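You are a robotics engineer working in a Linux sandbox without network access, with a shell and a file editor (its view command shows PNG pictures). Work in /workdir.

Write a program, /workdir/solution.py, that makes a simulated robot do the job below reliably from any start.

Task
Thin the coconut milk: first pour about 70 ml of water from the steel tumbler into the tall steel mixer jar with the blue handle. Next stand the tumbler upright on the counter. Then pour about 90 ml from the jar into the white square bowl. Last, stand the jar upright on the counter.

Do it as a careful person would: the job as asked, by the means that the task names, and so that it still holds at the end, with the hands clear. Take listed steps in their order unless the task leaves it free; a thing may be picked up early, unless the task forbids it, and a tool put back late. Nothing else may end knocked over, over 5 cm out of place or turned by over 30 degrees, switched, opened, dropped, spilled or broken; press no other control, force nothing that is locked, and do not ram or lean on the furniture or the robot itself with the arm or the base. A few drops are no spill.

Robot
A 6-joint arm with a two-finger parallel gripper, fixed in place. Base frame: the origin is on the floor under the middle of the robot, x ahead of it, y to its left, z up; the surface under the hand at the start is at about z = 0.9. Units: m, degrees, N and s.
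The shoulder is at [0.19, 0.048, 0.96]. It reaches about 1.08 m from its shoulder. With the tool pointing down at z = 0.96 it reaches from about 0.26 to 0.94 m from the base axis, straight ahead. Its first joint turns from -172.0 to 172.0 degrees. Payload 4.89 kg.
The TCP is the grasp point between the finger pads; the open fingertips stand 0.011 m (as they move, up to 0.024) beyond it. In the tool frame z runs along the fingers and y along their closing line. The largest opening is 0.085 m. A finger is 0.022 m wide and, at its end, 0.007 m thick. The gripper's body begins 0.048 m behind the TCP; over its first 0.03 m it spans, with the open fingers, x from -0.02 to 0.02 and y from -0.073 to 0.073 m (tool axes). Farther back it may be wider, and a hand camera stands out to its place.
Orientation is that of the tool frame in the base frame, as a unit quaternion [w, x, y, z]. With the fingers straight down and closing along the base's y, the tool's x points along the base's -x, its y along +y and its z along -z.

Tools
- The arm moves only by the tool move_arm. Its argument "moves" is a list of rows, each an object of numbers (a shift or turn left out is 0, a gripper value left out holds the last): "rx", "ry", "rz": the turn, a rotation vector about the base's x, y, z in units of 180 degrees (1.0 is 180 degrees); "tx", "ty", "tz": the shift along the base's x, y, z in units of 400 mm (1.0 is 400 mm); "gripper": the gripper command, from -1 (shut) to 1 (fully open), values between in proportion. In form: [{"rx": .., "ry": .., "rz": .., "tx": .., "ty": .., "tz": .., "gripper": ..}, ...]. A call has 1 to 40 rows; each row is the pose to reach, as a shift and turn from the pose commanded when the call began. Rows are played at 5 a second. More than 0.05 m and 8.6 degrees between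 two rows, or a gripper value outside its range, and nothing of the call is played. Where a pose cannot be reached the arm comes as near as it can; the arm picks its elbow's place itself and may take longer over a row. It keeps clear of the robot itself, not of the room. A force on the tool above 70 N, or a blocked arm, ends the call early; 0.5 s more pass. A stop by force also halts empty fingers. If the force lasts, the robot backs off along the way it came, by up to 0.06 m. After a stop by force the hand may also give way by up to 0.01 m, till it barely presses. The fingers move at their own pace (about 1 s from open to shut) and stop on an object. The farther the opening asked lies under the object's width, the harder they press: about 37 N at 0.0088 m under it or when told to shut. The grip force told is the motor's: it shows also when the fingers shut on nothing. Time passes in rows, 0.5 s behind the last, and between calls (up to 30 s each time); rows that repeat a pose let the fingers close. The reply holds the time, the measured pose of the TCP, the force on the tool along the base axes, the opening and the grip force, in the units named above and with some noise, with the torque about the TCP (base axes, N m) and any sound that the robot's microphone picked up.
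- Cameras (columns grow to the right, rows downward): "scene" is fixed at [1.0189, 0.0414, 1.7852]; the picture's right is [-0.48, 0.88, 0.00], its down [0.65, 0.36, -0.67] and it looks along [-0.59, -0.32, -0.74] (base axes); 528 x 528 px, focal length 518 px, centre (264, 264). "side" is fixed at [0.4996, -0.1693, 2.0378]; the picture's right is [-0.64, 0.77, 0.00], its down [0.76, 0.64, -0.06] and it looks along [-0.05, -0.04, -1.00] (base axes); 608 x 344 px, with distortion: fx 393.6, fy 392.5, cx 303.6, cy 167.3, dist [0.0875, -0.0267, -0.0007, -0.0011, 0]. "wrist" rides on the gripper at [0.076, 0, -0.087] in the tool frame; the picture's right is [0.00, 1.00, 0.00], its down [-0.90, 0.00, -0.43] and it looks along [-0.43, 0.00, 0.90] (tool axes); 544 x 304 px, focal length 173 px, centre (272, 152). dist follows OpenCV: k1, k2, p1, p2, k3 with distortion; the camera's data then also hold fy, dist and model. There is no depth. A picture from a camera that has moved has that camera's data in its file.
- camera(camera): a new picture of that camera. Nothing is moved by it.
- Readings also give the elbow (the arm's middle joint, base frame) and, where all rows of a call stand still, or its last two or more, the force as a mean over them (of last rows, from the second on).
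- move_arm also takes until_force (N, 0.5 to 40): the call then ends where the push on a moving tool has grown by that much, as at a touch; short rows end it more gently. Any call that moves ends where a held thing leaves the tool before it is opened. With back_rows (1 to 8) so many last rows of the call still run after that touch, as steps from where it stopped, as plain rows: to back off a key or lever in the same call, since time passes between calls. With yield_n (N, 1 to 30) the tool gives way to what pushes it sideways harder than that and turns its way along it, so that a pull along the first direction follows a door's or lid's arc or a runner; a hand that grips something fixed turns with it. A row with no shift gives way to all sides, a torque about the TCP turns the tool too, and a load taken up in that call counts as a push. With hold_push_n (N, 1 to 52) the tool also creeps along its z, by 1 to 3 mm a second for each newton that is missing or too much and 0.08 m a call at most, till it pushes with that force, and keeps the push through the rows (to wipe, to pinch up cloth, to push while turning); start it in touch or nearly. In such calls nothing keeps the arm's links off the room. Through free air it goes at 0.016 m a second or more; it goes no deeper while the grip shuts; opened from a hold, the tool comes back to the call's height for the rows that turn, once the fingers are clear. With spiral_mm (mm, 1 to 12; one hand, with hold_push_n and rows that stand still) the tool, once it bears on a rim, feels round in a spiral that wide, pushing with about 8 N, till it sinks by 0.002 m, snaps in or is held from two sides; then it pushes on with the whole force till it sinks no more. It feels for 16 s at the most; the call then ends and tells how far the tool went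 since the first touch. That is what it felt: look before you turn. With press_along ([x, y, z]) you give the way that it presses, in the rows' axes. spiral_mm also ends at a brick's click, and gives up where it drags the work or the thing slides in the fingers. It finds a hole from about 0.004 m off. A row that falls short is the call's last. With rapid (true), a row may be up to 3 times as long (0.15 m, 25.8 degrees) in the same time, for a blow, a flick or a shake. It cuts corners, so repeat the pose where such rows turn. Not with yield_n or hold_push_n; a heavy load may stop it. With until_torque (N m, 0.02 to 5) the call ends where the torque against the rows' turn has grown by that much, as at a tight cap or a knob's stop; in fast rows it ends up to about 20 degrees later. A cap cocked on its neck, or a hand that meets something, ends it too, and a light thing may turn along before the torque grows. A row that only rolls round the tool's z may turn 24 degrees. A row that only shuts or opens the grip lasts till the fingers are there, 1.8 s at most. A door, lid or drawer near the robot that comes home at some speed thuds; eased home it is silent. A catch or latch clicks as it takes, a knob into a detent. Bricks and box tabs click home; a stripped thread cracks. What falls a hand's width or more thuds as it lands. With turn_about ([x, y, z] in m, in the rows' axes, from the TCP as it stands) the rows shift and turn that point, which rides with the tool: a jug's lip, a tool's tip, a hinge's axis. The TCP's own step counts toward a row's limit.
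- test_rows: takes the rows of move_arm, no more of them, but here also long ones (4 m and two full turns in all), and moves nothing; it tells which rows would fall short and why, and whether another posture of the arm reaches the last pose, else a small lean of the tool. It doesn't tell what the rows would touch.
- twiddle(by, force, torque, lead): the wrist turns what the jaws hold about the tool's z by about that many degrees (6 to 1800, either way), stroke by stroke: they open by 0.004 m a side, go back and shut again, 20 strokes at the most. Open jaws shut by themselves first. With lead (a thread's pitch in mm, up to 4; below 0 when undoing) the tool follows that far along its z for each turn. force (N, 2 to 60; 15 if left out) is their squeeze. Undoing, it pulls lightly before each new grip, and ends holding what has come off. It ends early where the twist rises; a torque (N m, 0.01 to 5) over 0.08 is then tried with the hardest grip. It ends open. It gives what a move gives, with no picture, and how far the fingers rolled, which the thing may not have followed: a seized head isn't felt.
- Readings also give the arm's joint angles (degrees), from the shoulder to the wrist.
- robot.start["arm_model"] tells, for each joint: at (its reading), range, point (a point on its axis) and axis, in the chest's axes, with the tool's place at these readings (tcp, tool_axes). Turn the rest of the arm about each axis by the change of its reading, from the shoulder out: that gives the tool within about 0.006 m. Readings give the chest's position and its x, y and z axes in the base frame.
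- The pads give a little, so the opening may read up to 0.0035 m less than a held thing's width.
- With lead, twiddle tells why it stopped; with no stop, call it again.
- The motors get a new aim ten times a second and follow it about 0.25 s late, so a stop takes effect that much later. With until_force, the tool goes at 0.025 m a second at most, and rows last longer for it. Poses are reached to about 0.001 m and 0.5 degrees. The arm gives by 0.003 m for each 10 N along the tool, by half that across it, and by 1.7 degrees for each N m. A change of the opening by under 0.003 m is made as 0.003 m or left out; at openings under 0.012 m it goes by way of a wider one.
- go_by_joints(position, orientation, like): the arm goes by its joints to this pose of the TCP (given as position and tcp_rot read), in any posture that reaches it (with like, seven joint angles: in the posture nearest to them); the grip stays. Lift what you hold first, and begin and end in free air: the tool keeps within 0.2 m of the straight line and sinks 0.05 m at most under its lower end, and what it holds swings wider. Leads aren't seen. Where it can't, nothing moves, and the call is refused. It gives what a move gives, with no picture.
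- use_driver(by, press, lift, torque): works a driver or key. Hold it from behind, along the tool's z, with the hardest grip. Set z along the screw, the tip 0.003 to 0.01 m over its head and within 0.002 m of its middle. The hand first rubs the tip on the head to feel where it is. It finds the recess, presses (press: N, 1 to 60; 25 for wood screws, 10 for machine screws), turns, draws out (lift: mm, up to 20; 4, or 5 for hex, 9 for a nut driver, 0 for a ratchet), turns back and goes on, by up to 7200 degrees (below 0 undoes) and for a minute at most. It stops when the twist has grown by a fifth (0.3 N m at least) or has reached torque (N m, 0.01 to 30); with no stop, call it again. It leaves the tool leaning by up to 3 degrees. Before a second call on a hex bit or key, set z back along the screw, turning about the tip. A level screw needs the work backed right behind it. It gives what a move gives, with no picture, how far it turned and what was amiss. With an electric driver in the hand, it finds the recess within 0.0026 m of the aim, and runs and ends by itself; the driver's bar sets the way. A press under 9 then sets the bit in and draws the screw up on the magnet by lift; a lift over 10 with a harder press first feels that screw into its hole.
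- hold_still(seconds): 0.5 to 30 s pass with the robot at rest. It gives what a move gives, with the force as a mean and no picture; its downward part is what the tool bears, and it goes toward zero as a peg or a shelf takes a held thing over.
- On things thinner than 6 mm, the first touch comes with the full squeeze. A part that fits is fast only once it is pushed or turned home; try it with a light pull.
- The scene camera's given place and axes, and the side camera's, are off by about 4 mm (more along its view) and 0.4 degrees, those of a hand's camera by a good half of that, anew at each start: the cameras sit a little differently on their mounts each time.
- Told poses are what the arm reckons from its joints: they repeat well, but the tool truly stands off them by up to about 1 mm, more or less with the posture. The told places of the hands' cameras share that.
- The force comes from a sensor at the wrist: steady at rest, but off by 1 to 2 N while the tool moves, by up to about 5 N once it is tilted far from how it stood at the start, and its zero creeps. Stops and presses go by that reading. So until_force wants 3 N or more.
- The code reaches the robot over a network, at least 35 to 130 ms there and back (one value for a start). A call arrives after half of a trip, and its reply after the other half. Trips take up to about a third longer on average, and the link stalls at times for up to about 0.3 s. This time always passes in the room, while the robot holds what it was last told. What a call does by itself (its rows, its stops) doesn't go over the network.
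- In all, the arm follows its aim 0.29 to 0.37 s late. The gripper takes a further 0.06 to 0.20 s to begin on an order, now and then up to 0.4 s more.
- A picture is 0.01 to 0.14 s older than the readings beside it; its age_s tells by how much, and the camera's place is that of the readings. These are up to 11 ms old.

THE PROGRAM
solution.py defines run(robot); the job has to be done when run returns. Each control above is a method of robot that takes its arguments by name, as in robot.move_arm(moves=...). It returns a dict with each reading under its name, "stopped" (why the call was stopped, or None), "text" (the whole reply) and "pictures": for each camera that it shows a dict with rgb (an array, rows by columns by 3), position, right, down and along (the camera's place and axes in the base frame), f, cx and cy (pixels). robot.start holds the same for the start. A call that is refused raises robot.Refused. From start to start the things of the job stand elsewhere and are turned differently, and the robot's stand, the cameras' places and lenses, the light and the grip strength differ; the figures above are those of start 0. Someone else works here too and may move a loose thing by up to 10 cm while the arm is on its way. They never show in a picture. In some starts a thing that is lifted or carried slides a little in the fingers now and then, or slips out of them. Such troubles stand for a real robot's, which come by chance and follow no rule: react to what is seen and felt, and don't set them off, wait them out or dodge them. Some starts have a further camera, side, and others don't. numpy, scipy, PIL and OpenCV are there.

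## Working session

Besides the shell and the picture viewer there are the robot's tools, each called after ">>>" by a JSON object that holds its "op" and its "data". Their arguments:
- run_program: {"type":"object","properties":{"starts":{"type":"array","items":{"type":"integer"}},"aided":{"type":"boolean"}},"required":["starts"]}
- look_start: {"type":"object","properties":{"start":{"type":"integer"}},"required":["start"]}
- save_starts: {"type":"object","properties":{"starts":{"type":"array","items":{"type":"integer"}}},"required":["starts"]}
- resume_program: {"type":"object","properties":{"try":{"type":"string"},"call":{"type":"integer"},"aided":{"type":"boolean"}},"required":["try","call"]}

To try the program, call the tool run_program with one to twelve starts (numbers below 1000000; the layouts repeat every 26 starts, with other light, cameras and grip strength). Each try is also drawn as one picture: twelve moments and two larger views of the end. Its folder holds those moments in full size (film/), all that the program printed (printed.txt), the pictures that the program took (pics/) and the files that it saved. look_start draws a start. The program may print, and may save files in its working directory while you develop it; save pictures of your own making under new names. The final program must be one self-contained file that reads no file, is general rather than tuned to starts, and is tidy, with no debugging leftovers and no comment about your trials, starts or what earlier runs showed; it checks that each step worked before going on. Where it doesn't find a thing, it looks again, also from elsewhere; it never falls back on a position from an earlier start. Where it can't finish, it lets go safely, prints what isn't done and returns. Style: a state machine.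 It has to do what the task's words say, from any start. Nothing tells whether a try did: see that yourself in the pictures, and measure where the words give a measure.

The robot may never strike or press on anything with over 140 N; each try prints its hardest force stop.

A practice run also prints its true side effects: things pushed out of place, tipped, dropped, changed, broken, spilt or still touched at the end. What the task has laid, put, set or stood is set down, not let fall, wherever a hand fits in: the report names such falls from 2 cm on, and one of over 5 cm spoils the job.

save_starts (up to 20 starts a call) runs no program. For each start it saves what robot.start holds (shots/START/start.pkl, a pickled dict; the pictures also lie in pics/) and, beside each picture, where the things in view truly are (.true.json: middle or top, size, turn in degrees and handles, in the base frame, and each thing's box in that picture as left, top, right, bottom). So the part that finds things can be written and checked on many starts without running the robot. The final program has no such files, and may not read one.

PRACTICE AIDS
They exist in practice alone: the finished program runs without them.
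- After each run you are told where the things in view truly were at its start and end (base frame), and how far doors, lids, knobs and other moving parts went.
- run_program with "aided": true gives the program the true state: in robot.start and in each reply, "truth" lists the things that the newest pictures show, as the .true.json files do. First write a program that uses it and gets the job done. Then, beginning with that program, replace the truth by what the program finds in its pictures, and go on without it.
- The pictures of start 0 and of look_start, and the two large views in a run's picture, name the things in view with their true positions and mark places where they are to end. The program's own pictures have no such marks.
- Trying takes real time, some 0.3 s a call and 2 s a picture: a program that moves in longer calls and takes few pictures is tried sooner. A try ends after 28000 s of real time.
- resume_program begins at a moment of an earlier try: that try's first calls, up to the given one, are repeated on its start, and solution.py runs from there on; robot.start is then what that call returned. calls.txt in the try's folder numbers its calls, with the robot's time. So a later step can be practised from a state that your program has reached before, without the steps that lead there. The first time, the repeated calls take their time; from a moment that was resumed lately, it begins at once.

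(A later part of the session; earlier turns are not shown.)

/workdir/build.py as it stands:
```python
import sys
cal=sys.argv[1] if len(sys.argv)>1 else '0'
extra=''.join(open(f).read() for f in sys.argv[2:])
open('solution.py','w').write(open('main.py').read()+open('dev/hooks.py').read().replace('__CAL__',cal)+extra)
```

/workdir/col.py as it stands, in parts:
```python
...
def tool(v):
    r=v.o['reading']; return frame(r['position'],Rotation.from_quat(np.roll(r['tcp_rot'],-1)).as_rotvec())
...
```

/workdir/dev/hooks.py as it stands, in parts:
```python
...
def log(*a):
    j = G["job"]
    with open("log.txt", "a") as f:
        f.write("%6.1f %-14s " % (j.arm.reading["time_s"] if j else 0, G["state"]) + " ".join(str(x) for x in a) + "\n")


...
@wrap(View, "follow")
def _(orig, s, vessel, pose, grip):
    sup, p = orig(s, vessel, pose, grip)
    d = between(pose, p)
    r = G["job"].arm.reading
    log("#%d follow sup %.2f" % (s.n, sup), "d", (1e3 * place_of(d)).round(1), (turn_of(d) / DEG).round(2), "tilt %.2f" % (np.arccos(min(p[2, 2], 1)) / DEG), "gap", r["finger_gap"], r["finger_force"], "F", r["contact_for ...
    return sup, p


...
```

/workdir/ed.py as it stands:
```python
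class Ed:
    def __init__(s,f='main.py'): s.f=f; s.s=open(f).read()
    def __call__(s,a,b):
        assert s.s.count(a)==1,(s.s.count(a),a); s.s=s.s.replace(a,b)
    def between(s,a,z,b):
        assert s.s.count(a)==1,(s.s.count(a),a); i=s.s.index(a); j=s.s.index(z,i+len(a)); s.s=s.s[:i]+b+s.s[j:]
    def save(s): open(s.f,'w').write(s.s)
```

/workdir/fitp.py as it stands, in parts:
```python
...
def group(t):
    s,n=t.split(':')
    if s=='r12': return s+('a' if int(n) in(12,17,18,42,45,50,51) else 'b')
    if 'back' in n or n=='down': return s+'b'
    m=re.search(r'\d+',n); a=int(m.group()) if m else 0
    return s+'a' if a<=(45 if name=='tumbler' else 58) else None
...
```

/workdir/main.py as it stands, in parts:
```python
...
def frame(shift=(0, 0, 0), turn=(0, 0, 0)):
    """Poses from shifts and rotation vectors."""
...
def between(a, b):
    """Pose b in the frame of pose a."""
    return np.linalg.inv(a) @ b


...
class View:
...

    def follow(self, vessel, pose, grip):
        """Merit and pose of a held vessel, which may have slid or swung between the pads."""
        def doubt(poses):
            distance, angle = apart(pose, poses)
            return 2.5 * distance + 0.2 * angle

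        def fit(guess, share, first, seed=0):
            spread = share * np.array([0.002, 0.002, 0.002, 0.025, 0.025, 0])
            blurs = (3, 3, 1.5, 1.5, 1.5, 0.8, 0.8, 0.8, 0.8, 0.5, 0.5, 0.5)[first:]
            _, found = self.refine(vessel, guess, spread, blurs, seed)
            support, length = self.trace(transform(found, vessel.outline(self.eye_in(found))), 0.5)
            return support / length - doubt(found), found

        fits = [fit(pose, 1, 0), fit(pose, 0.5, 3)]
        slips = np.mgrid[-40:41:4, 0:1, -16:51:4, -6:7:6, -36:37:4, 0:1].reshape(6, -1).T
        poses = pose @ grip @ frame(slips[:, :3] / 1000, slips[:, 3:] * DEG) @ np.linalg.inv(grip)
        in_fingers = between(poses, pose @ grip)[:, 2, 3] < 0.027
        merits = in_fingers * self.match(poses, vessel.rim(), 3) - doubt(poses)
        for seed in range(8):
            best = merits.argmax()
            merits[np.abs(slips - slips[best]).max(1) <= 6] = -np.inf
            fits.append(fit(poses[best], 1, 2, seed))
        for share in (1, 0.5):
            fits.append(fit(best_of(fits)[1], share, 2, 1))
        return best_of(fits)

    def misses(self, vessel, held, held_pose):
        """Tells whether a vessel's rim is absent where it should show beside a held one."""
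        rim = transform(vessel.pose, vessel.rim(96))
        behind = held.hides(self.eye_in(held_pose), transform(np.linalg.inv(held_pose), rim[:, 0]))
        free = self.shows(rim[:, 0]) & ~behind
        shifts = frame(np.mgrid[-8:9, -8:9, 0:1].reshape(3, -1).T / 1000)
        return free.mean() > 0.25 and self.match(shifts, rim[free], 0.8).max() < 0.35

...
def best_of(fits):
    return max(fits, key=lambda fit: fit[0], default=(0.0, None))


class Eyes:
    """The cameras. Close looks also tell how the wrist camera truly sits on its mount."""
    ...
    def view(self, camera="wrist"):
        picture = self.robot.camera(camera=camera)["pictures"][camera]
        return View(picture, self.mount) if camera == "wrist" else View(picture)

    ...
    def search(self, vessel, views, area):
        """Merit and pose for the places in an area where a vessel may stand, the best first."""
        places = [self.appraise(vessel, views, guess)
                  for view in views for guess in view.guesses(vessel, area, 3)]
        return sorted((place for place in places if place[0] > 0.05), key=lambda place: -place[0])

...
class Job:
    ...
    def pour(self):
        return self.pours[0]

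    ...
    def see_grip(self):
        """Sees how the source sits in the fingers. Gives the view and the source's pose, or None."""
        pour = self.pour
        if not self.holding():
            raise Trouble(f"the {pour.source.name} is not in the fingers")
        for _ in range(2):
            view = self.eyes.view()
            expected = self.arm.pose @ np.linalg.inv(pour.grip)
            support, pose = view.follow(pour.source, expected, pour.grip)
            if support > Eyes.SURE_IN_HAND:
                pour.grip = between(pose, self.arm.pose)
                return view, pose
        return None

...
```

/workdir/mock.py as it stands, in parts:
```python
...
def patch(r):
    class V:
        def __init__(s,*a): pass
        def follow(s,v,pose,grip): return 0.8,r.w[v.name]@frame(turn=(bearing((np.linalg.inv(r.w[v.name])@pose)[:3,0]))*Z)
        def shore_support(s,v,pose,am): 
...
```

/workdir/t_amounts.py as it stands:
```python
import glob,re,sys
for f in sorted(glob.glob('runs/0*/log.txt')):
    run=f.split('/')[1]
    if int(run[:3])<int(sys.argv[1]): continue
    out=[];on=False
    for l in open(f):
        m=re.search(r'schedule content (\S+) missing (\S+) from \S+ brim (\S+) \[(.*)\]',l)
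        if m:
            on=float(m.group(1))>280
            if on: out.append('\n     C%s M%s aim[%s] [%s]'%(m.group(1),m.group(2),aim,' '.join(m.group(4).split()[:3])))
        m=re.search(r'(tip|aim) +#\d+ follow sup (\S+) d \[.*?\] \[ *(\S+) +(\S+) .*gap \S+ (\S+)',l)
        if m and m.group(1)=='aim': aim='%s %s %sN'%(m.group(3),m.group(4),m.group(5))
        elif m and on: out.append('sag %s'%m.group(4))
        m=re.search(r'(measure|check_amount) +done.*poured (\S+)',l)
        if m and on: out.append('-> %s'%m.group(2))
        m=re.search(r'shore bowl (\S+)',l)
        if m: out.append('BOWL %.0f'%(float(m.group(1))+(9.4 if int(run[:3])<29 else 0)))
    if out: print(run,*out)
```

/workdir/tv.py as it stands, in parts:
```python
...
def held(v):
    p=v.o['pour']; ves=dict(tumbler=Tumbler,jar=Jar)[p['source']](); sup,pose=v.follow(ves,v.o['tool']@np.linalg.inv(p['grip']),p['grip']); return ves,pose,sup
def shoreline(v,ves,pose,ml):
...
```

```bash
cd /workdir && grep -H "misses" runs/0{18,19,2}*/log.txt | sed 's/runs.//; s/.log.txt.*misses//' | sort -k3 -n | awk '{printf "%s %s %s | ", $1,$3,$5} END{print ""}'; grep -H "carry.*search" runs/0{18,19,22,29}*/log.txt | sed 's/runs.//; s/.log.txt.*search//' | cut -c1-150
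```

```text
019_start1 0.02 0.86 | 020_start1 0.03 0.83 | 020_start1 0.04 0.84 | 022_start6 0.04 0.73 | 018_start15 0.05 0.88 | 029_start27 0.05 0.80 | 029_start30 0.05 0.88 | 029_start38 0.05 0.86 | 018_start12 0.06 0.81 | 019_start9 0.06 0.70 | 020_start12 0.06 0.82 | 020_start15 0.06 0.79 | 029_start31 0.06 0.91 | 029_start40 0.06 0.63 | 018_start14 0.07 0.79 | 020_start15 0.07 0.73 | 022_start5 0.07 0.81 | 022_start8 0.07 0.74 | 029_start29 0.07 0.75 | 029_start29 0.07 0.79 | 019_start2 0.08 0.76 | 019_start9 0.08 0.67 | 020_start12 0.08 0.82 | 018_start13 0.09 0.97 | 021_start9 0.09 0.82 | 029_start33 0.12 0.11 | 029_start41 0.12 0.86 | 019_start0 0.17 0.57 | 029_start38 0.40 1.14 | 018_start14 0.44 1.03 | 019_start2 0.45 1.07 | 022_start5 0.45 1.04 | 029_start40 0.45 1.01 | 019_start0 0.46 0.95 | 029_start27 0.46 1.05 | 019_start1 0.47 1.06 | 029_start33 0.47 0.99 | 019_start9 0.48 1.08 | 029_start30 0.48 0.98 | 029_start41 0.48 1.08 | 018_start12 0.49 0.98 | 022_start6 0.49 0.97 | 029_start29 0.49 1.03 | 018_start15 0.50 0.97 | 022_start12 0.50 0.99 | 022_start15 0.50 0.90 | 022_start8 0.50 0.94 | 029_start31 0.50 0.95 | 018_start13 0.51 1.00 | 
018_start12 jar [(1.15, [0.457, -0.288]), (1.15, [0.457, -0.288]), (1.15, [0.457, -0.288]), (0.41, [0.456, -0.296])]
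018_start12 bowl [(0.71, [0.733, -0.136]), (0.41, [0.75, -0.152]), (0.39, [0.747, -0.135]), (0.36, [0.732, -0.139])]
018_start13 jar [(1.04, [0.553, -0.474]), (1.04, [0.553, -0.474]), (1.02, [0.553, -0.474]), (0.99, [0.553, -0.474])]
018_start13 bowl [(0.46, [0.782, -0.185]), (0.27, [0.783, -0.19]), (0.19, [0.789, -0.199]), (0.17, [0.793, -0.205])]
018_start14 jar [(0.56, [0.453, -0.136]), (0.54, [0.454, -0.136]), (0.06, [0.482, -0.155])]
018_start14 bowl [(0.3, [0.743, -0.08]), (0.11, [0.627, -0.183]), (0.11, [0.614, -0.154])]
018_start15 jar [(0.85, [0.456, -0.432]), (0.85, [0.456, -0.432]), (0.84, [0.456, -0.432])]
018_start15 bowl [(0.4, [0.797, -0.083]), (0.34, [0.668, -0.123]), (0.31, [0.668, -0.123]), (0.23, [0.699, -0.094])]
019_start0 jar [(0.88, [0.452, -0.231]), (0.88, [0.452, -0.231]), (0.77, [0.451, -0.231]), (0.13, [0.462, -0.23])]
019_start0 bowl [(1.02, [0.745, -0.128]), (1.0, [0.745, -0.128]), (0.7, [0.734, -0.134]), (0.68, [0.745, -0.129])]
019_start1 jar [(1.1, [0.528, -0.38]), (1.1, [0.528, -0.38]), (1.03, [0.528, -0.38])]
019_start1 bowl [(1.5, [0.792, -0.128]), (1.11, [0.789, -0.141]), (0.8, [0.806, -0.131]), (0.32, [0.797, -0.159])]
019_start2 jar [(0.85, [0.451, -0.188]), (0.85, [0.451, -0.188]), (0.85, [0.451, -0.188]), (0.84, [0.451, -0.188])]
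019_start2 bowl [(0.53, [0.742, -0.137]), (0.1, [0.753, -0.146]), (0.06, [0.669, -0.233])]
019_start9 jar [(0.78, [0.52, -0.353]), (0.78, [0.52, -0.353]), (0.57, [0.517, -0.353])]
019_start9 bowl [(0.66, [0.741, -0.13]), (0.49, [0.748, -0.129]), (0.28, [0.643, -0.136]), (0.12, [0.825, -0.161])]
022_start12 jar [(1.15, [0.457, -0.288]), (1.15, [0.457, -0.288]), (1.15, [0.457, -0.288]), (0.94, [0.463, -0.288])]
022_start15 jar [(0.86, [0.456, -0.432]), (0.86, [0.456, -0.432]), (0.86, [0.456, -0.432]), (0.32, [0.457, -0.427])]
022_start5 jar [(0.94, [0.444, -0.092]), (0.94, [0.444, -0.092]), (0.93, [0.444, -0.092])]
022_start5 bowl [(1.07, [0.733, -0.083]), (1.07, [0.733, -0.083]), (0.88, [0.741, -0.082]), (0.67, [0.735, -0.082])]
022_start6 jar [(0.64, [0.616, -0.437]), (0.64, [0.616, -0.437]), (0.5, [0.613, -0.435]), (0.12, [0.464, -0.478])]
022_start6 bowl [(0.84, [0.843, -0.09]), (0.65, [0.746, -0.098]), (0.54, [0.733, -0.108]), (0.51, [0.726, -0.022])]
022_start8 jar [(1.28, [0.504, -0.178]), (1.25, [0.504, -0.179]), (1.23, [0.504, -0.177])]
022_start8 bowl [(1.48, [0.799, -0.089]), (1.48, [0.799, -0.089]), (1.35, [0.799, -0.089]), (0.86, [0.79, -0.082])]
029_start27 jar [(1.29, [0.528, -0.385]), (1.27, [0.529, -0.385]), (1.27, [0.528, -0.385]), (1.26, [0.527, -0.386])]
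029_start27 jar [(1.26, [0.528, -0.386]), (1.26, [0.528, -0.386]), (1.25, [0.528, -0.386]), (1.21, [0.527, -0.386])]
029_start27 bowl [(1.13, [0.789, -0.129]), (1.13, [0.789, -0.129]), (0.9, [0.789, -0.129]), (0.81, [0.794, -0.128])]
029_start29 jar [(0.99, [0.539, -0.385]), (0.99, [0.539, -0.385]), (0.98, [0.539, -0.384]), (0.12, [0.522, -0.353])]
029_start29 bowl [(1.0, [0.793, -0.129]), (0.91, [0.792, -0.132]), (0.59, [0.793, -0.129]), (0.41, [0.806, -0.126])]
029_start30 jar [(0.82, [0.479, -0.093]), (0.82, [0.479, -0.093]), (0.1, [0.364, -0.215])]
029_start30 bowl [(1.16, [0.79, -0.078]), (1.14, [0.791, -0.078]), (0.57, [0.806, -0.079]), (0.47, [0.793, -0.075])]
029_start31 jar [(0.83, [0.45, -0.095]), (0.83, [0.45, -0.095]), (0.82, [0.45, -0.095]), (0.13, [0.404, -0.106])]
029_start31 bowl [(0.57, [0.742, -0.084]), (0.28, [0.747, -0.089]), (0.06, [0.626, -0.15])]
029_start33 jar [(0.59, [0.43, -0.339]), (0.59, [0.43, -0.339]), (0.54, [0.43, -0.337]), (0.31, [0.431, -0.335])]
029_start33 bowl [(0.54, [0.744, -0.133]), (0.5, [0.744, -0.132]), (0.13, [0.64, -0.142]), (0.11, [0.763, -0.135])]
029_start38 jar [(0.78, [0.466, -0.285]), (0.78, [0.466, -0.285]), (0.5, [0.464, -0.285])]
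029_start38 bowl [(1.16, [0.741, -0.128]), (1.16, [0.741, -0.128]), (0.93, [0.741, -0.128]), (0.54, [0.628, -0.139])]
029_start40 jar [(0.27, [0.453, -0.139]), (0.2, [0.441, -0.13]), (0.06, [0.468, -0.171])]
029_start40 bowl [(0.25, [0.739, -0.076]), (0.19, [0.62, -0.01]), (0.13, [0.73, 0.001])]
029_start41 jar [(0.87, [0.452, -0.435]), (0.87, [0.452, -0.435]), (0.87, [0.452, -0.435]), (0.27, [0.459, -0.434])]
029_start41 bowl [(0.7, [0.793, -0.083]), (0.69, [0.792, -0.083]), (0.4, [0.655, -0.038]), (0.27, [0.66, -0.102])]
```

```bash
cd /workdir && cat > _a.py <<'E'
from ed import Ed
rep=Ed('main.py')
rep('free.mean() > 0.25 and','free.sum() > 2 and')
rep('''            expected = self.arm.pose @ np.linalg.inv(pour.grip)
            support, pose = view.follow(pour.source, expected, pour.grip)
            if support > Eyes.SURE_IN_HAND:
''','''            merit, pose = best_of(view.follow(pour.source, self.arm.pose, grip)
                                  for grip in (pour.grip, pour.planned_grip))
            if merit > Eyes.SURE_IN_HAND:
''')
rep('''    def follow(self, vessel, pose, grip):
        """Merit and pose of a held vessel, which may have slid or swung between the pads."""
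''','''    def follow(self, vessel, tool, grip):
        """Merit and pose of a held vessel, which may have slid or swung between the pads."""
        pose = tool @ np.linalg.inv(grip)

''')
rep('poses = pose @ grip @ frame(slips','poses = tool @ frame(slips')
rep('between(poses, pose @ grip)','between(poses, tool)')
rep('''        expected = self.arm.pose @ np.linalg.inv(pour.grip)
        _, pose = self.eyes.view().follow(pour.source, expected, pour.grip)
        return np.arccos(expected[2, 2]) - np.arccos(pose[2, 2])
''','''        _, pose = self.eyes.view().follow(pour.source, self.arm.pose, pour.grip)
        return pour.tilt - np.arccos(pose[2, 2])
''')
rep.save()
rep=Ed('dev/hooks.py')
rep('''def _(orig, s, vessel, pose, grip):
    sup, p = orig(s, vessel, pose, grip)
    d = between(pose, p)''','''def _(orig, s, vessel, tool, grip):
    sup, p = orig(s, vessel, tool, grip)
    d = between(tool @ np.linalg.inv(grip), p)''')
rep.save()
rep=Ed('tv.py'); rep("v.follow(ves,v.o['tool']@np.linalg.inv(p['grip']),p['grip'])","v.follow(ves,v.o['tool'],p['grip'])"); rep.save()
rep=Ed('mock.py'); rep("def follow(s,v,pose,grip): return","def follow(s,v,tool,grip): pose=tool@np.linalg.inv(grip); return"); rep.save()
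E
python3 _a.py; python3 mock.py 0 5 15; python3 build.py 0
```

```text
0 t 143 calls 48 pics 39 cpu 1.2 ['tumbler az  -20 turn   12 strain 1.52', 'jar az   49 turn   89 strain 0.18'] []
5 t 152 calls 48 pics 39 cpu 1.2 ['tumbler az   17 turn   69 strain 4.06', 'jar az   43 turn   68 strain 0.07'] []
15 t 155 calls 50 pics 39 cpu 0.8 ['tumbler az  -28 turn   -0 strain 2.01', 'jar az   64 turn  175 strain 0.63'] []
```

>>> {"op": "run_program", "data": {"starts": [52,54,55,57,58,60,61,62,63,64,65,66], "aided": false}}

```text
start 52: the program ran to its end; ended at 210 s after 98 calls; force stops 0; side effects: none; picture: runs/030_start52/film.png
truly, at the start (base frame, m): steel tumbler middle [0.487, -0.556, 0.953], turned -9.0 degrees; mixer jar middle [0.43, -0.236, 1.008], turned -175.0 degrees; black granite counter top [0.8, -0.35, 0.9], turned -90.0 degrees; square bowl middle [0.741, -0.133, 0.932], turned -79.0 degrees
truly, at the end (base frame, m): steel tumbler middle [0.488, -0.556, 0.953], turned -9.0 degrees; mixer jar middle [0.431, -0.236, 1.008], turned -176.0 degrees; black granite counter top [0.8, -0.35, 0.9], turned -90.0 degrees; square bowl middle [0.741, -0.133, 0.932], turned -79.0 degrees
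truly, parts that move: mixer speed dial turns from 0 (shut) to 105 (open) degrees: -0 at the start, -0 to -0 on the way, -0 at the end
measure tumbler full 174.5 model 174.5 poured 0.0
measure tumbler full 174.5 model 101.5 poured 64.0
Poured about 64 ml from the tumbler into the jar; the tumbler stands upright.
measure jar full 512.5 model 512.5 poured 0.0
measure jar full 512.5 model 422.5 poured 86.0
check_bowl jar full 513.6 model 422.5 poured 87.1
Poured about 87 ml from the jar into the bowl; the jar stands upright.

start 54: the program ran to its end; ended at 246 s after 118 calls; force stops 0; side effects: none; picture: runs/030_start54/film.png
truly, at the start (base frame, m): steel tumbler middle [0.559, -0.683, 0.953], turned -61.0 degrees; mixer jar middle [0.421, -0.187, 1.008], turned 173.0 degrees; black granite counter top [0.8, -0.35, 0.9], turned -90.0 degrees; square bowl middle [0.741, -0.133, 0.932], turned -79.0 degrees
truly, at the end (base frame, m): steel tumbler middle [0.559, -0.683, 0.953], turned -61.0 degrees; mixer jar middle [0.418, -0.161, 1.008], turned 159.0 degrees; black granite counter top [0.8, -0.35, 0.9], turned -90.0 degrees; square bowl middle [0.741, -0.133, 0.932], turned -79.0 degrees
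truly, parts that move: mixer speed dial turns from 0 (shut) to 105 (open) degrees: -0 at the start, -0 to -0 on the way, -0 at the end; mixer reset button slides from 0 (shut) to 3 (open) mm: -0 at the start, -0 to -0 on the way, -0 at the end
measure tumbler full 178.0 model 178.0 poured 0.0
measure tumbler full 178.0 model 105.0 poured 66.0
Poured about 66 ml from the tumbler into the jar; the tumbler stands upright.
Setback in 'lift': stopped in row 14: the held thing left the tool; the commanded pose is now the measured one.
measure jar full 507.5 model 507.5 poured 0.0
measure jar full 507.5 model 417.5 poured 100.0
check_bowl jar full 509.4 model 417.5 poured 101.9
Poured about 102 ml from the jar into the bowl; the jar stands upright.

start 55: the program ran to its end; ended at 298 s after 140 calls; force stops 0; side effects: none; picture: runs/030_start55/film.png
truly, at the start (base frame, m): steel tumbler middle [0.56, -0.69, 0.953], turned 32.0 degrees; mixer jar middle [0.533, -0.35, 1.008], turned 105.0 degrees; black granite counter top [0.85, -0.35, 0.9], turned -90.0 degrees; square bowl middle [0.791, -0.133, 0.932], turned -79.0 degrees
truly, at the end (base frame, m): steel tumbler middle [0.56, -0.689, 0.953], turned 33.0 degrees; mixer jar middle [0.53, -0.354, 1.008], turned 114.0 degrees; black granite counter top [0.85, -0.35, 0.9], turned -90.0 degrees; square bowl middle [0.791, -0.133, 0.932], turned -79.0 degrees
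truly, parts that move: mixer speed dial turns from 0 (shut) to 105 (open) degrees: -0 at the start, -0 to -0 on the way, -0 at the end
measure tumbler full 153.5 model 153.5 poured 0.0
measure tumbler full 153.5 model 80.5 poured 70.5
Poured about 70 ml from the tumbler into the jar; the tumbler stands upright.
measure jar full 515.5 model 515.5 poured 0.0
measure jar full 515.5 model 425.5 poured 70.5
check_bowl jar full 517.4 model 425.5 poured 72.4
measure jar full 517.4 model 407.9 poured 113.5
check_bowl jar full 522.6 model 407.9 poured 118.8
Poured about 119 ml from the jar into the bowl; the jar stands upright.

start 57: the program ran to its end; ended at 211 s after 98 calls; force stops 0; side effects: none; picture: runs/030_start57/film.png
truly, at the start (base frame, m): steel tumbler middle [0.423, -0.706, 0.953], turned 38.0 degrees; mixer jar middle [0.426, -0.103, 1.008], turned -160.0 degrees; black granite counter top [0.8, -0.3, 0.9], turned -90.0 degrees; square bowl middle [0.741, -0.083, 0.932], turned -79.0 degrees
truly, at the end (base frame, m): steel tumbler middle [0.423, -0.707, 0.953], turned 38.0 degrees; mixer jar middle [0.426, -0.105, 1.008], turned -159.0 degrees; black granite counter top [0.8, -0.3, 0.9], turned -90.0 degrees; square bowl middle [0.741, -0.083, 0.932], turned -79.0 degrees
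truly, parts that move: socket switch turns from -8 (shut) to 8 (open) degrees: 8 at the start, 8 to 8 on the way, 8 at the end
measure tumbler full 155.5 model 155.5 poured 0.0
measure tumbler full 155.5 model 82.5 poured 71.5
Poured about 72 ml from the tumbler into the jar; the tumbler stands upright.
measure jar full 514.5 model 514.5 poured 0.0
measure jar full 514.5 model 424.5 poured 97.5
check_bowl jar full 517.1 model 424.5 poured 100.1
Poured about 100 ml from the jar into the bowl; the jar stands upright.

start 58: the program ran to its end; ended at 214 s after 98 calls; force stops 0; side effects: none; picture: runs/030_start58/film.png
truly, at the start (base frame, m): steel tumbler middle [0.581, -0.625, 0.953], turned -23.0 degrees; mixer jar middle [0.627, -0.414, 1.008], turned 53.0 degrees; black granite counter top [0.9, -0.3, 0.9], turned -90.0 degrees; square bowl middle [0.841, -0.083, 0.932], turned -78.0 degrees
truly, at the end (base frame, m): steel tumbler middle [0.581, -0.624, 0.953], turned -23.0 degrees; mixer jar middle [0.625, -0.414, 1.008], turned 60.0 degrees; black granite counter top [0.9, -0.3, 0.9], turned -90.0 degrees; square bowl middle [0.841, -0.083, 0.932], turned -78.0 degrees
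truly, parts that move: top right counter unit drawer slides from 0 (shut) to 475 (open) mm: 0 at the start, 0 to 0 on the way, 0 at the end; mixer speed dial turns from 0 (shut) to 105 (open) degrees: -0 at the start, -0 to -0 on the way, -0 at the end; second right counter unit drawer slides from 0 (shut) to 475 (open) mm: 0 at the start, 0 to 0 on the way, 0 at the end
measure tumbler full 180.0 model 180.0 poured 0.0
measure tumbler full 180.0 model 107.0 poured 69.0
Poured about 69 ml from the tumbler into the jar; the tumbler stands upright.
measure jar full 507.0 model 507.0 poured 0.0
measure jar full 507.0 model 417.0 poured 84.5
check_bowl jar full 510.8 model 417.0 poured 88.2
Poured about 88 ml from the jar into the bowl; the jar stands upright.

start 60: the program ran to its end; ended at 206 s after 96 calls; force stops 0; side effects: none; picture: runs/030_start60/film.png
truly, at the start (base frame, m): steel tumbler middle [0.539, -0.632, 0.953], turned 46.0 degrees; mixer jar middle [0.488, -0.16, 1.008], turned 125.0 degrees; black granite counter top [0.85, -0.3, 0.9], turned -90.0 degrees; square bowl middle [0.791, -0.083, 0.932], turned -79.0 degrees
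truly, at the end (base frame, m): steel tumbler middle [0.538, -0.632, 0.953], turned 32.0 degrees; mixer jar middle [0.487, -0.163, 1.008], turned 131.0 degrees; black granite counter top [0.85, -0.3, 0.9], turned -90.0 degrees; square bowl middle [0.791, -0.083, 0.932], turned -79.0 degrees
truly, parts that move: mixer speed dial turns from 0 (shut) to 105 (open) degrees: -0 at the start, -0 to -0 on the way, -0 at the end; mixer reset button slides from 0 (shut) to 3 (open) mm: -0 at the start, -0 to -0 on the way, -0 at the end
measure tumbler full 193.5 model 193.5 poured 0.0
measure tumbler full 193.5 model 120.5 poured 69.0
Poured about 69 ml from the tumbler into the jar; the tumbler stands upright.
measure jar full 514.0 model 514.0 poured 0.0
measure jar full 514.0 model 424.0 poured 97.5
check_bowl jar full 511.8 model 424.0 poured 95.2
Poured about 95 ml from the jar into the bowl; the jar stands upright.

start 61: the program ran to its end; ended at 297 s after 141 calls; force stops 0; side effects: none; picture: runs/030_start61/film.png
truly, at the start (base frame, m): steel tumbler middle [0.382, -0.602, 0.953], turned 53.0 degrees; mixer jar middle [0.518, -0.331, 1.008], turned 94.0 degrees; black granite counter top [0.8, -0.35, 0.9], turned -90.0 degrees; square bowl middle [0.741, -0.133, 0.932], turned -79.0 degrees
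truly, at the end (base frame, m): steel tumbler middle [0.382, -0.602, 0.953], turned 53.0 degrees; mixer jar middle [0.518, -0.329, 1.008], turned 104.0 degrees; black granite counter top [0.8, -0.35, 0.9], turned -90.0 degrees; square bowl middle [0.741, -0.133, 0.932], turned -79.0 degrees
truly, parts that move: top right counter unit drawer slides from 0 (shut) to 475 (open) mm: 0 at the start, 0 to 0 on the way, 0 at the end
measure tumbler full 162.0 model 162.0 poured 0.0
measure tumbler full 162.0 model 89.0 poured 67.5
Poured about 68 ml from the tumbler into the jar; the tumbler stands upright.
measure jar full 508.5 model 508.5 poured 0.0
measure jar full 508.5 model 418.5 poured 72.5
check_bowl jar full 510.8 model 418.5 poured 74.8
measure jar full 510.8 model 403.3 poured 112.0
check_bowl jar full 508.1 model 403.3 poured 109.4
Poured about 109 ml from the jar into the bowl; the jar stands upright.

start 62: the program ran to its end; ended at 316 s after 148 calls; force stops 0; side effects: none; picture: runs/030_start62/film.png
truly, at the start (base frame, m): steel tumbler middle [0.556, -0.673, 0.953], turned -50.0 degrees; mixer jar middle [0.625, -0.401, 1.008], turned -41.0 degrees; black granite counter top [0.9, -0.4, 0.9], turned -90.0 degrees; square bowl middle [0.841, -0.183, 0.932], turned -79.0 degrees
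truly, at the end (base frame, m): steel tumbler middle [0.556, -0.673, 0.953], turned -49.0 degrees; mixer jar middle [0.617, -0.402, 1.008], turned -43.0 degrees; black granite counter top [0.9, -0.4, 0.9], turned -90.0 degrees; square bowl middle [0.841, -0.183, 0.932], turned -79.0 degrees
truly, parts that move: top right counter unit drawer slides from 0 (shut) to 475 (open) mm: 0 at the start, 0 to 0 on the way, 0 at the end; mixer speed dial turns from 0 (shut) to 105 (open) degrees: -0 at the start, -0 to -0 on the way, -0 at the end; top left counter unit drawer slides from 0 (shut) to 475 (open) mm: 0 at the start, 0 to 0 on the way, 0 at the end
measure tumbler full 152.5 model 152.5 poured 0.0
measure tumbler full 152.5 model 79.5 poured 70.0
Poured about 70 ml from the tumbler into the jar; the tumbler stands upright.
measure jar full 518.5 model 518.5 poured 0.0
measure jar full 518.5 model 428.5 poured 64.5
check_bowl jar full 517.8 model 428.5 poured 63.8
measure jar full 517.8 model 402.3 poured 113.0
check_bowl jar full 519.2 model 402.3 poured 114.5
Poured about 114 ml from the jar into the bowl; the jar stands upright.

start 63: the program ran to its end; ended at 204 s after 102 calls; force stops 0; side effects: none; picture: runs/030_start63/film.png
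truly, at the start (base frame, m): steel tumbler middle [0.577, -0.578, 0.953], turned 34.0 degrees; mixer jar middle [0.466, -0.255, 1.008], turned -89.0 degrees; black granite counter top [0.8, -0.3, 0.9], turned -90.0 degrees; square bowl middle [0.741, -0.083, 0.932], turned -79.0 degrees
truly, at the end (base frame, m): steel tumbler middle [0.577, -0.578, 0.953], turned 34.0 degrees; mixer jar middle [0.463, -0.253, 1.008], turned -89.0 degrees; black granite counter top [0.8, -0.3, 0.9], turned -90.0 degrees; square bowl middle [0.741, -0.083, 0.932], turned -79.0 degrees
truly, parts that move: mixer speed dial turns from 0 (shut) to 105 (open) degrees: -0 at the start, -0 to -0 on the way, -0 at the end; mixer coupler turns from 0 (shut) to 360 (open) degrees: -0 at the start, -0 to -0 on the way, -0 at the end; second right counter unit drawer slides from 0 (shut) to 475 (open) mm: 0 at the start, 0 to 0 on the way, 0 at the end
measure tumbler full 172.5 model 172.5 poured 0.0
measure tumbler full 172.5 model 99.5 poured 68.5
Poured about 68 ml from the tumbler into the jar; the tumbler stands upright.
measure jar full 516.5 model 516.5 poured 0.0
measure jar full 516.5 model 426.5 poured 100.5
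check_bowl jar full 514.6 model 426.5 poured 98.6
Poured about 99 ml from the jar into the bowl; the jar stands upright.

start 64: the program ran to its end; ended at 202 s after 98 calls; force stops 0; side effects: none; picture: runs/030_start64/film.png
truly, at the start (base frame, m): steel tumbler middle [0.348, -0.563, 0.953], turned 17.0 degrees; mixer jar middle [0.463, -0.264, 1.008], turned 99.0 degrees; black granite counter top [0.8, -0.35, 0.9], turned -90.0 degrees; square bowl middle [0.741, -0.133, 0.932], turned -79.0 degrees
truly, at the end (base frame, m): steel tumbler middle [0.348, -0.563, 0.953], turned 22.0 degrees; mixer jar middle [0.461, -0.263, 1.008], turned 107.0 degrees; black granite counter top [0.8, -0.35, 0.9], turned -90.0 degrees; square bowl middle [0.741, -0.133, 0.932], turned -79.0 degrees
truly, parts that move: top right counter unit drawer slides from 0 (shut) to 475 (open) mm: 0 at the start, 0 to 0 on the way, 0 at the end
measure tumbler full 206.5 model 206.5 poured 0.0
measure tumbler full 206.5 model 133.5 poured 65.5
Poured about 66 ml from the tumbler into the jar; the tumbler stands upright.
measure jar full 512.0 model 512.0 poured 0.0
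measure jar full 512.0 model 422.0 poured 88.5
check_bowl jar full 509.0 model 422.0 poured 85.5
Poured about 86 ml from the jar into the bowl; the jar stands upright.

start 65: the program ran to its end; ended at 221 s after 98 calls; force stops 0; side effects: none; picture: runs/030_start65/film.png
truly, at the start (base frame, m): steel tumbler middle [0.617, -0.794, 0.953], turned -27.0 degrees; mixer jar middle [0.582, -0.471, 1.008], turned -1.0 degrees; black granite counter top [0.85, -0.4, 0.9], turned -90.0 degrees; square bowl middle [0.791, -0.183, 0.932], turned -79.0 degrees
truly, at the end (base frame, m): steel tumbler middle [0.616, -0.794, 0.953], turned -30.0 degrees; mixer jar middle [0.581, -0.472, 1.008], turned -3.0 degrees; black granite counter top [0.85, -0.4, 0.9], turned -90.0 degrees; square bowl middle [0.791, -0.183, 0.932], turned -79.0 degrees
truly, parts that move: mixer speed dial turns from 0 (shut) to 105 (open) degrees: -0 at the start, -0 to -0 on the way, -0 at the end; mixer reset button slides from 0 (shut) to 3 (open) mm: -0 at the start, -0 to -0 on the way, -0 at the end; mixer coupler turns from 0 (shut) to 360 (open) degrees: -0 at the start, -0 to -0 on the way, -0 at the end; socket switch turns from -8 (shut) to 8 (open) degrees: 8 at the start, 8 to 8 on the way, 8 at the end; top left counter unit drawer slides from 0 (shut) to 475 (open) mm: 0 at the start, 0 to 0 on the way, 0 at the end
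measure tumbler full 199.5 model 199.5 poured 0.0
measure tumbler full 199.5 model 126.5 poured 68.0
Poured about 68 ml from the tumbler into the jar; the tumbler stands upright.
measure jar full 512.5 model 512.5 poured 0.0
measure jar full 512.5 model 422.5 poured 99.5
check_bowl jar full 512.9 model 422.5 poured 99.9
Poured about 100 ml from the jar into the bowl; the jar stands upright.

start 66: the program ran to its end; ended at 215 s after 96 calls; force stops 0; side effects: none; picture: runs/030_start66/film.png
truly, at the start (base frame, m): steel tumbler middle [0.4, -0.626, 0.953], turned 24.0 degrees; mixer jar middle [0.449, -0.116, 1.008], turned 101.0 degrees; black granite counter top [0.8, -0.3, 0.9], turned -90.0 degrees; square bowl middle [0.741, -0.083, 0.932], turned -78.0 degrees
truly, at the end (base frame, m): steel tumbler middle [0.399, -0.626, 0.953], turned 24.0 degrees; mixer jar middle [0.45, -0.117, 1.008], turned 105.0 degrees; black granite counter top [0.8, -0.3, 0.9], turned -90.0 degrees; square bowl middle [0.741, -0.083, 0.932], turned -78.0 degrees
truly, parts that move: top right counter unit drawer slides from 0 (shut) to 475 (open) mm: 0 at the start, 0 to 0 on the way, 0 at the end
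measure tumbler full 147.5 model 147.5 poured 0.0
measure tumbler full 147.5 model 74.5 poured 73.5
Poured about 74 ml from the tumbler into the jar; the tumbler stands upright.
measure jar full 517.5 model 517.5 poured 0.0
measure jar full 517.5 model 427.5 poured 89.0
check_bowl jar full 514.5 model 427.5 poured 86.0
Poured about 86 ml from the jar into the bowl; the jar stands upright.
```

```bash
cd /workdir; cp main.py main_v30.py; sed -i "s/if m and m.group(1)=='aim': aim=/if m and m.group(1)=='aim' and l.split()[2]==globals().get('lastn'): pass\n        elif m and m.group(1)=='aim': lastn=l.split()[2]; aim=/" t_amounts.py; python3 t_amounts.py 30; awk '/review/{f=1} f' runs/030_start55/log.txt | grep "aim\|tip\|plan" | cut -c1-190
```

```text
030_start52 
     C512.5 M90.0 aim[0.29 -1.81 31.2N] [61.21 63.26 64.9] sag 0.11 sag 0. -> 86.0 BOWL 88
030_start54 
     C507.5 M90.0 aim[0.15 -1.71 40.7N] [61.37 63.43 65.07] sag 0.11 sag 0.12 -> 100.0 BOWL 102
030_start55 
     C515.5 M90.0 aim[-0.8 -1.75 29.5N] [61.12 63.16 64.8] sag -0.28 sag -0. -> 70.5 BOWL 73 
     C425.5 M17.6 aim[-0.94 -2.38 28.8N] [63.76 64.39 64.9] sag 0.18 sag 0. -> 113.5 BOWL 120
030_start57 
     C514.5 M90.0 aim[0.15 -1.71 43.3N] [61.15 63.2 64.83] sag 0.02 sag 0.27 -> 97.5 BOWL 101
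030_start58 
     C507.0 M90.0 aim[-1.93 -1.51 28.7N] [61.39 63.45 65.09] sag -0.04 sag 0.03 -> 84.5 BOWL 90
030_start60 
     C514.0 M90.0 aim[0.06 -2. 38.4N] [61.17 63.21 64.85] sag 0.24 sag 0.1 -> 97.5 BOWL 94
030_start61 
     C508.5 M90.0 aim[-2.63 -1.74 28.8N] [61.34 63.4 65.04] sag 0.41 sag 0.4 -> 72.5 BOWL 76 
     C418.5 M15.2 aim[-2.41 -2.03 29.2N] [63.98 64.56 65.03] sag -0.36 sag 0.12 -> 112.0 BOWL 108
030_start62 
     C518.5 M90.0 aim[0.14 -0.57 34.0N] [61.02 63.06 64.69] sag -0.96 sag -0.72 -> 64.5 BOWL 64 
     C428.5 M26.2 aim[-0.18 -0.63 33.9N] [63.7 64.54 65.21] sag -0.49 sag -0.5 -> 113.0 BOWL 115
030_start63 
     C516.5 M90.0 aim[0.27 -1.53 34.4N] [61.09 63.13 64.76] sag -0.27 sag -0.32 -> 100.5 BOWL 98
030_start64 
     C512.0 M90.0 aim[-0.56 -1.84 38.5N] [61.23 63.28 64.92] sag 0.16 sag 0.33 -> 88.5 BOWL 84
030_start65 
     C512.5 M90.0 aim[0.58 -1.96 27.4N] [61.21 63.26 64.9] sag -0.06 sag -0.16 -> 99.5 BOWL 100
030_start66 
     C517.5 M90.0 aim[-3.14 -2.23 27.7N] [61.06 63.1 64.73] sag 0.23 sag 0.37 -> 89.0 BOWL 85
 113.7 plan           done cpu 0.3 az 420 yaw 330
 155.2 aim            SLOW call: 12 rows, 54 s
 155.2 aim            #31 follow sup 0.52 d [-0.8  1.   2.8] [-0.8  -1.75 -0.  ] tilt 51.96 gap 0.0041 29.5 F [-1.6, -0.9, -12.8]
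 155.2 aim            #31 follow sup 0.52 d [ 0.9  5.  -0.4] [-1.84 -0.22 -0.31] tilt 51.96 gap 0.0041 29.5 F [-1.6, -0.9, -12.8]
 155.2 aim            #31 misses free 0.04 sup 0.91 [-0.001  0.     0.   ]
 158.4 aim            SLOW call: 2 rows, 35 s
 158.4 aim            done cpu 2.1 
 158.4 tip            schedule content 515.5 missing 90.0 from 53.7 brim 60.7 [61.12 63.16 64.8  56.63]
 160.6 tip            SLOW call: 7 rows, 66 s
 160.6 tip            #32 follow sup 0.49 d [-0.2  0.4  0.3] [ 0.   -0.28 -0.  ] tilt 60.83 gap 0.0041 28.6 F [-1.6, -1.1, -13.3]
 163.9 tip            SLOW call: 7 rows, 90 s
 163.9 tip            #33 follow sup 0.46 d [-0.5 -0.   0. ] [-0.07 -0.   -0.  ] tilt 63.16 gap 0.0041 28.9 F [-1.6, -0.5, -12.9]
 166.9 tip            SLOW call: 7 rows, 144 s
 169.1 tip            SLOW call: 7 rows, 111 s
 169.1 tip            done cpu 2.2 full 515.5 model 425.5 poured 0.0
 208.0 plan           done cpu 0.1 az 420 yaw 335
 240.0 aim            #47 follow sup 0.52 d [-1.1  0.2  3.1] [-0.94 -2.38 -0.  ] tilt 54.26 gap 0.0035 28.8 F [-1.7, -0.8, -12.1]
 240.0 aim            #47 follow sup 0.52 d [ 0.5  4.  -0.1] [-1.69 -0.6  -0.  ] tilt 54.22 gap 0.0035 28.8 F [-1.7, -0.8, -12.1]
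 240.0 aim            #47 misses free 0.04 sup 0.88 [-0.001 -0.001  0.   ]
 243.3 aim            done cpu 2.1 
 243.3 tip            schedule content 425.5 missing 17.6 from 56.6 brim 63.6 [63.76 64.39 64.9  57.23]
 245.8 tip            SLOW call: 7 rows, 32 s
 245.8 tip            #48 follow sup 0.47 d [ 0.6  0.3 -0.7] [-0.1   0.18  0.  ] tilt 63.94 gap 0.0035 28.6 F [-1.7, -0.7, -12.4]
 249.0 tip            SLOW call: 7 rows, 43 s
 249.0 tip            #49 follow sup 0.45 d [-0.2  0.1 -0.6] [-0.11  0.   -0.  ] tilt 64.39 gap 0.0035 28.8 F [-1.5, -1.0, -12.2]
 252.3 tip            SLOW call: 7 rows, 44 s
 254.5 tip            done cpu 2.3 full 517.4 model 407.9 poured 72.4
```

```bash
cd /workdir && cat > f_data.py <<'E'
import glob,re,sys,pickle
import numpy as np
def rounds(first=16):
  R=[]
  for f in sorted(glob.glob('runs/0*/log.txt')):
    run=f.split('/')[1]
    if int(run[:3])<first: continue
    calls=[(float(l.split()[1]),l.split()[3]) for l in open(f'runs/{run}/calls.txt') if len(l.split())>3 and l.split()[2]=='s']
    cur=None; water=0; mine=[]
    for l in open(f):
        m=re.search(r'schedule content (\S+) missing (\S+) from (\S+) brim (\S+) \[(.*)\]',l)
        if m:
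            t=float(l.split()[0]); C=float(m.group(1))
            cur=dict(run=run,name='jar' if C>280 else 'tumbler',C=C,M=float(m.group(2)),ends=[float(m.group(3))]+[float(x) for x in m.group(5).split()],t=[c[0] for c in calls if c[0]>t+.05 and c[1]=='move_arm'][:4],tilts=[],pics=[aimn],water=water,force=force,aim=aim); R.append(cur); mine.append(cur)
        m=re.search(r'(tip|aim) +#(\d+) follow sup (\S+) d \[.*?\] \[ *(\S+) +(\S+) .*tilt (\S+) gap \S+ (\S+)',l)
        if m and m.group(1)=='aim':
            if int(m.group(2))!=locals().get('aimn') or True: aimn=int(m.group(2)); force=float(m.group(7)); aim=float(m.group(6))
        elif m and cur: cur['tilts'].append(float(m.group(6))); cur['pics'].append(int(m.group(2)))
        m=re.search(r'(measure|check_amount) +done.*full (\S+) .*poured (\S+)',l)
        if m and cur and 'gauge' not in cur:
            cur['gauge']=float(m.group(3)); cur['left']=float(m.group(2))-float(m.group(3))
            if cur['name']=='tumbler': water=cur['gauge']
        m=re.search(r'shore bowl (\S+)',l)
        if m and cur: cur['bowl']=float(m.group(1))+(9.4 if run<'029' else 0)
  return R
if __name__=='__main__':
    for r in rounds():
        if r['name']=='jar': print(r['run'].ljust(12),r['C'],r['water'],r['ends'],np.diff(r['t']).round(1),r['tilts'],r.get('gauge'),r.get('bowl'))
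E
python3 f_data.py
```

```text
016_start10  490.5 74.0 [54.9, 61.3, 63.43, 65.13, 56.85] [2.7 2.8 2.1] [60.68, 63.52] 90.0 102.9
016_start7   471.5 67.5 [55.5, 61.92, 64.08, 65.82, 57.5] [2.6 2.8 2.1] [61.43, 63.89] 94.0 121.9
016_start8   467.0 72.5 [55.6, 62.06, 64.24, 65.98, 57.66] [2.8 2.8 2.2] [61.68, 64.31] 77.5 None
016_start8   375.0 72.5 [58.7, 64.84, 65.38, 65.81, 58.18] [2.8 2.7 2.1] [64.64, 65.33] 104.0 147.9
018_start12  514.0 65.5 [53.8, 61.18, 63.27, 64.95, 56.68] [3.6 2.8 2.3] [61.3, 62.74] 93.5 91.9
018_start13  506.0 71.0 [54.0, 61.43, 63.54, 65.22, 56.95] [3.1 2.9 2.2] [61.03, 63.31] 90.0 90.4
018_start14  514.0 68.5 [53.8, 61.18, 63.27, 64.95, 56.68] [2.8 2.9 2.2] [60.84, 63.48] 81.0 88.9
018_start15  513.0 71.0 [53.8, 61.21, 63.3, 64.98, 56.72] [2.5 2.6 2.1] [61.35, 63.35] 86.5 94.4
019_start0   511.0 68.0 [54.0, 61.44, 63.54, 65.22, 56.96] [2.6 2.6 2.1] [61.54, 63.89] 107.0 109.9
019_start1   518.0 69.0 [53.8, 61.22, 63.31, 64.98, 56.72] [3.6 2.7 2.3] [61.06, 63.25] 89.5 95.4
019_start2   507.5 66.0 [54.1, 61.55, 63.66, 65.35, 57.08] [2.7 3.7 2.1] [61.44, 63.3] 96.0 106.4
019_start9   508.5 69.5 [54.1, 61.52, 63.63, 65.31, 57.04] [2.6 2.6 2.3] [61.23, 62.63] 62.0 None
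019_start9   416.5 69.5 [57.1, 64.29, 65.19, 65.91, 58.07] [2.6 2.7 2.1] [63.7, 64.35] 112.5 123.4
020_start1   447.5 0 [56.1, 63.51, 65.74, 67.51, 59.17] [3.5 2.7 2.2] [63.57, 65.65] 100.0 108.4
020_start1   355.5 0 [59.2, 66.68, 68.87, 70.63, 62.28] [2.7 2.6 2.2] [66.58, 68.96] 197.0 214.9
020_start12  449.0 0 [56.0, 63.46, 65.68, 67.46, 59.12] [2.7 2.7 2.2] [63.16, 65.65] 109.5 110.9
020_start12  357.0 0 [59.2, 66.61, 68.7, 70.37, 62.06] [2.6 2.7 2.2] [66.22, 68.23] 191.0 210.9
020_start15  444.5 0 [56.2, 63.62, 65.84, 67.63, 59.28] [3.4 2.6 2. ] [63.94, 65.95] 104.5 102.9
020_start15  352.5 0 [59.3, 66.8, 69.07, 70.89, 62.52] [2.5 2.5 2. ] [65.97, 68.48] 181.0 207.9
021_start9   435.5 0 [56.3, 63.74, 65.98, 67.77, 59.43] [2.7 2.8 2.3] [63.47, 64.68] 82.0 90.9
022_start5   515.0 68.0 [53.7, 61.14, 63.23, 64.89, 56.65] [3.1 3.3 2.1] [60.74, 62.71] 92.0 88.9
022_start6   521.0 70.0 [53.5, 60.95, 63.03, 64.68, 56.45] [3.1 3.  2.1] [60.85, 63.04] 85.5 82.9
022_start8   513.5 69.5 [53.8, 61.19, 63.28, 64.94, 56.7] [3.1 3.  2.2] [61.28, 63.33] 86.0 92.9
029_start27  515.0 67.5 [53.8, 61.19, 63.24, 64.87, 56.71] [3.3 3.5 2.2] [61.1, 63.31] 89.0 89.5
029_start29  498.0 68.0 [54.3, 61.73, 63.81, 65.47, 57.28] [3.2 3.1 2.1] [60.97, 63.09] 48.0 None
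029_start29  408.0 68.0 [57.3, 64.53, 65.74, 66.71, 58.75] [3.4 3.4 2.1] [62.48, 63.36] 75.0 86.0
029_start30  509.0 67.0 [54.0, 61.38, 63.44, 65.08, 56.91] [3.2 3.3 2.1] [61.41, 63.53] 90.0 93.0
029_start31  517.0 71.5 [53.7, 61.13, 63.17, 64.8, 56.64] [2.8 3.3 2.1] [61.01, 62.65] 93.0 94.0
029_start33  512.0 67.5 [53.9, 61.29, 63.34, 64.98, 56.81] [3.4 3.2 2.1] [61.0, 63.28] 83.5 79.0
029_start38  510.0 69.0 [53.9, 61.35, 63.4, 65.05, 56.87] [4.  3.4 2.1] [61.56, 63.14] 90.0 86.5
029_start40  515.5 69.0 [53.8, 61.18, 63.22, 64.85, 56.69] [3.2 3.3 2.1] [61.33, 62.87] 89.0 92.0
029_start41  504.5 66.5 [54.1, 61.53, 63.59, 65.24, 57.06] [2.8 3.1 2.1] [62.0, 63.61] 99.0 108.0
030_start52  512.5 64.0 [53.8, 61.21, 63.26, 64.9, 56.73] [4.3 3.4 2.2] [61.33, 63.26] 86.0 87.5
030_start54  507.5 66.0 [54.0, 61.37, 63.43, 65.07, 56.9] [3.4 3.1 2.4] [61.48, 63.55] 100.0 102.5
030_start55  515.5 70.5 [53.7, 61.12, 63.16, 64.8, 56.63] [3.3 3.  2.2] [60.83, 63.16] 70.5 73.0
030_start55  425.5 70.5 [56.6, 63.76, 64.39, 64.9, 57.23] [3.2 3.3 2.2] [63.94, 64.39] 113.5 120.5
030_start57  514.5 71.5 [53.7, 61.15, 63.2, 64.83, 56.66] [3.9 3.1 2.2] [61.17, 63.46] 97.5 101.0
030_start58  507.0 69.0 [54.0, 61.39, 63.45, 65.09, 56.92] [3.3 3.4 2. ] [61.35, 63.48] 84.5 89.5
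030_start60  514.0 69.0 [53.8, 61.17, 63.21, 64.85, 56.68] [3.8 3.4 2.1] [61.41, 63.31] 97.5 94.5
030_start61  508.5 67.5 [53.9, 61.34, 63.4, 65.04, 56.87] [3.2 3.3 2.1] [61.75, 63.8] 72.5 75.5
030_start61  418.5 67.5 [56.9, 63.98, 64.56, 65.03, 57.39] [3.1 3.2 2.4] [63.63, 64.68] 112.0 108.5
030_start62  518.5 70.0 [53.6, 61.02, 63.06, 64.69, 56.53] [3.4 3.1 2.2] [60.06, 62.35] 64.5 63.5
030_start62  428.5 70.0 [56.5, 63.7, 64.54, 65.21, 57.42] [3.4 3.4 2.2] [63.21, 64.04] 113.0 115.0
030_start63  516.5 68.5 [53.7, 61.09, 63.13, 64.76, 56.6] [3.3 3.  2.1] [60.82, 62.81] 100.5 98.0
030_start64  512.0 65.5 [53.8, 61.23, 63.28, 64.92, 56.75] [3.3 3.4 2.1] [61.39, 63.61] 88.5 84.5
030_start65  512.5 68.0 [53.8, 61.21, 63.26, 64.9, 56.73] [3.5 3.5 2.2] [61.16, 63.1] 99.5 100.0
030_start66  517.5 73.5 [53.6, 61.06, 63.1, 64.73, 56.56] [3.4 3.1 2.2] [61.29, 63.46] 89.0 85.0
```

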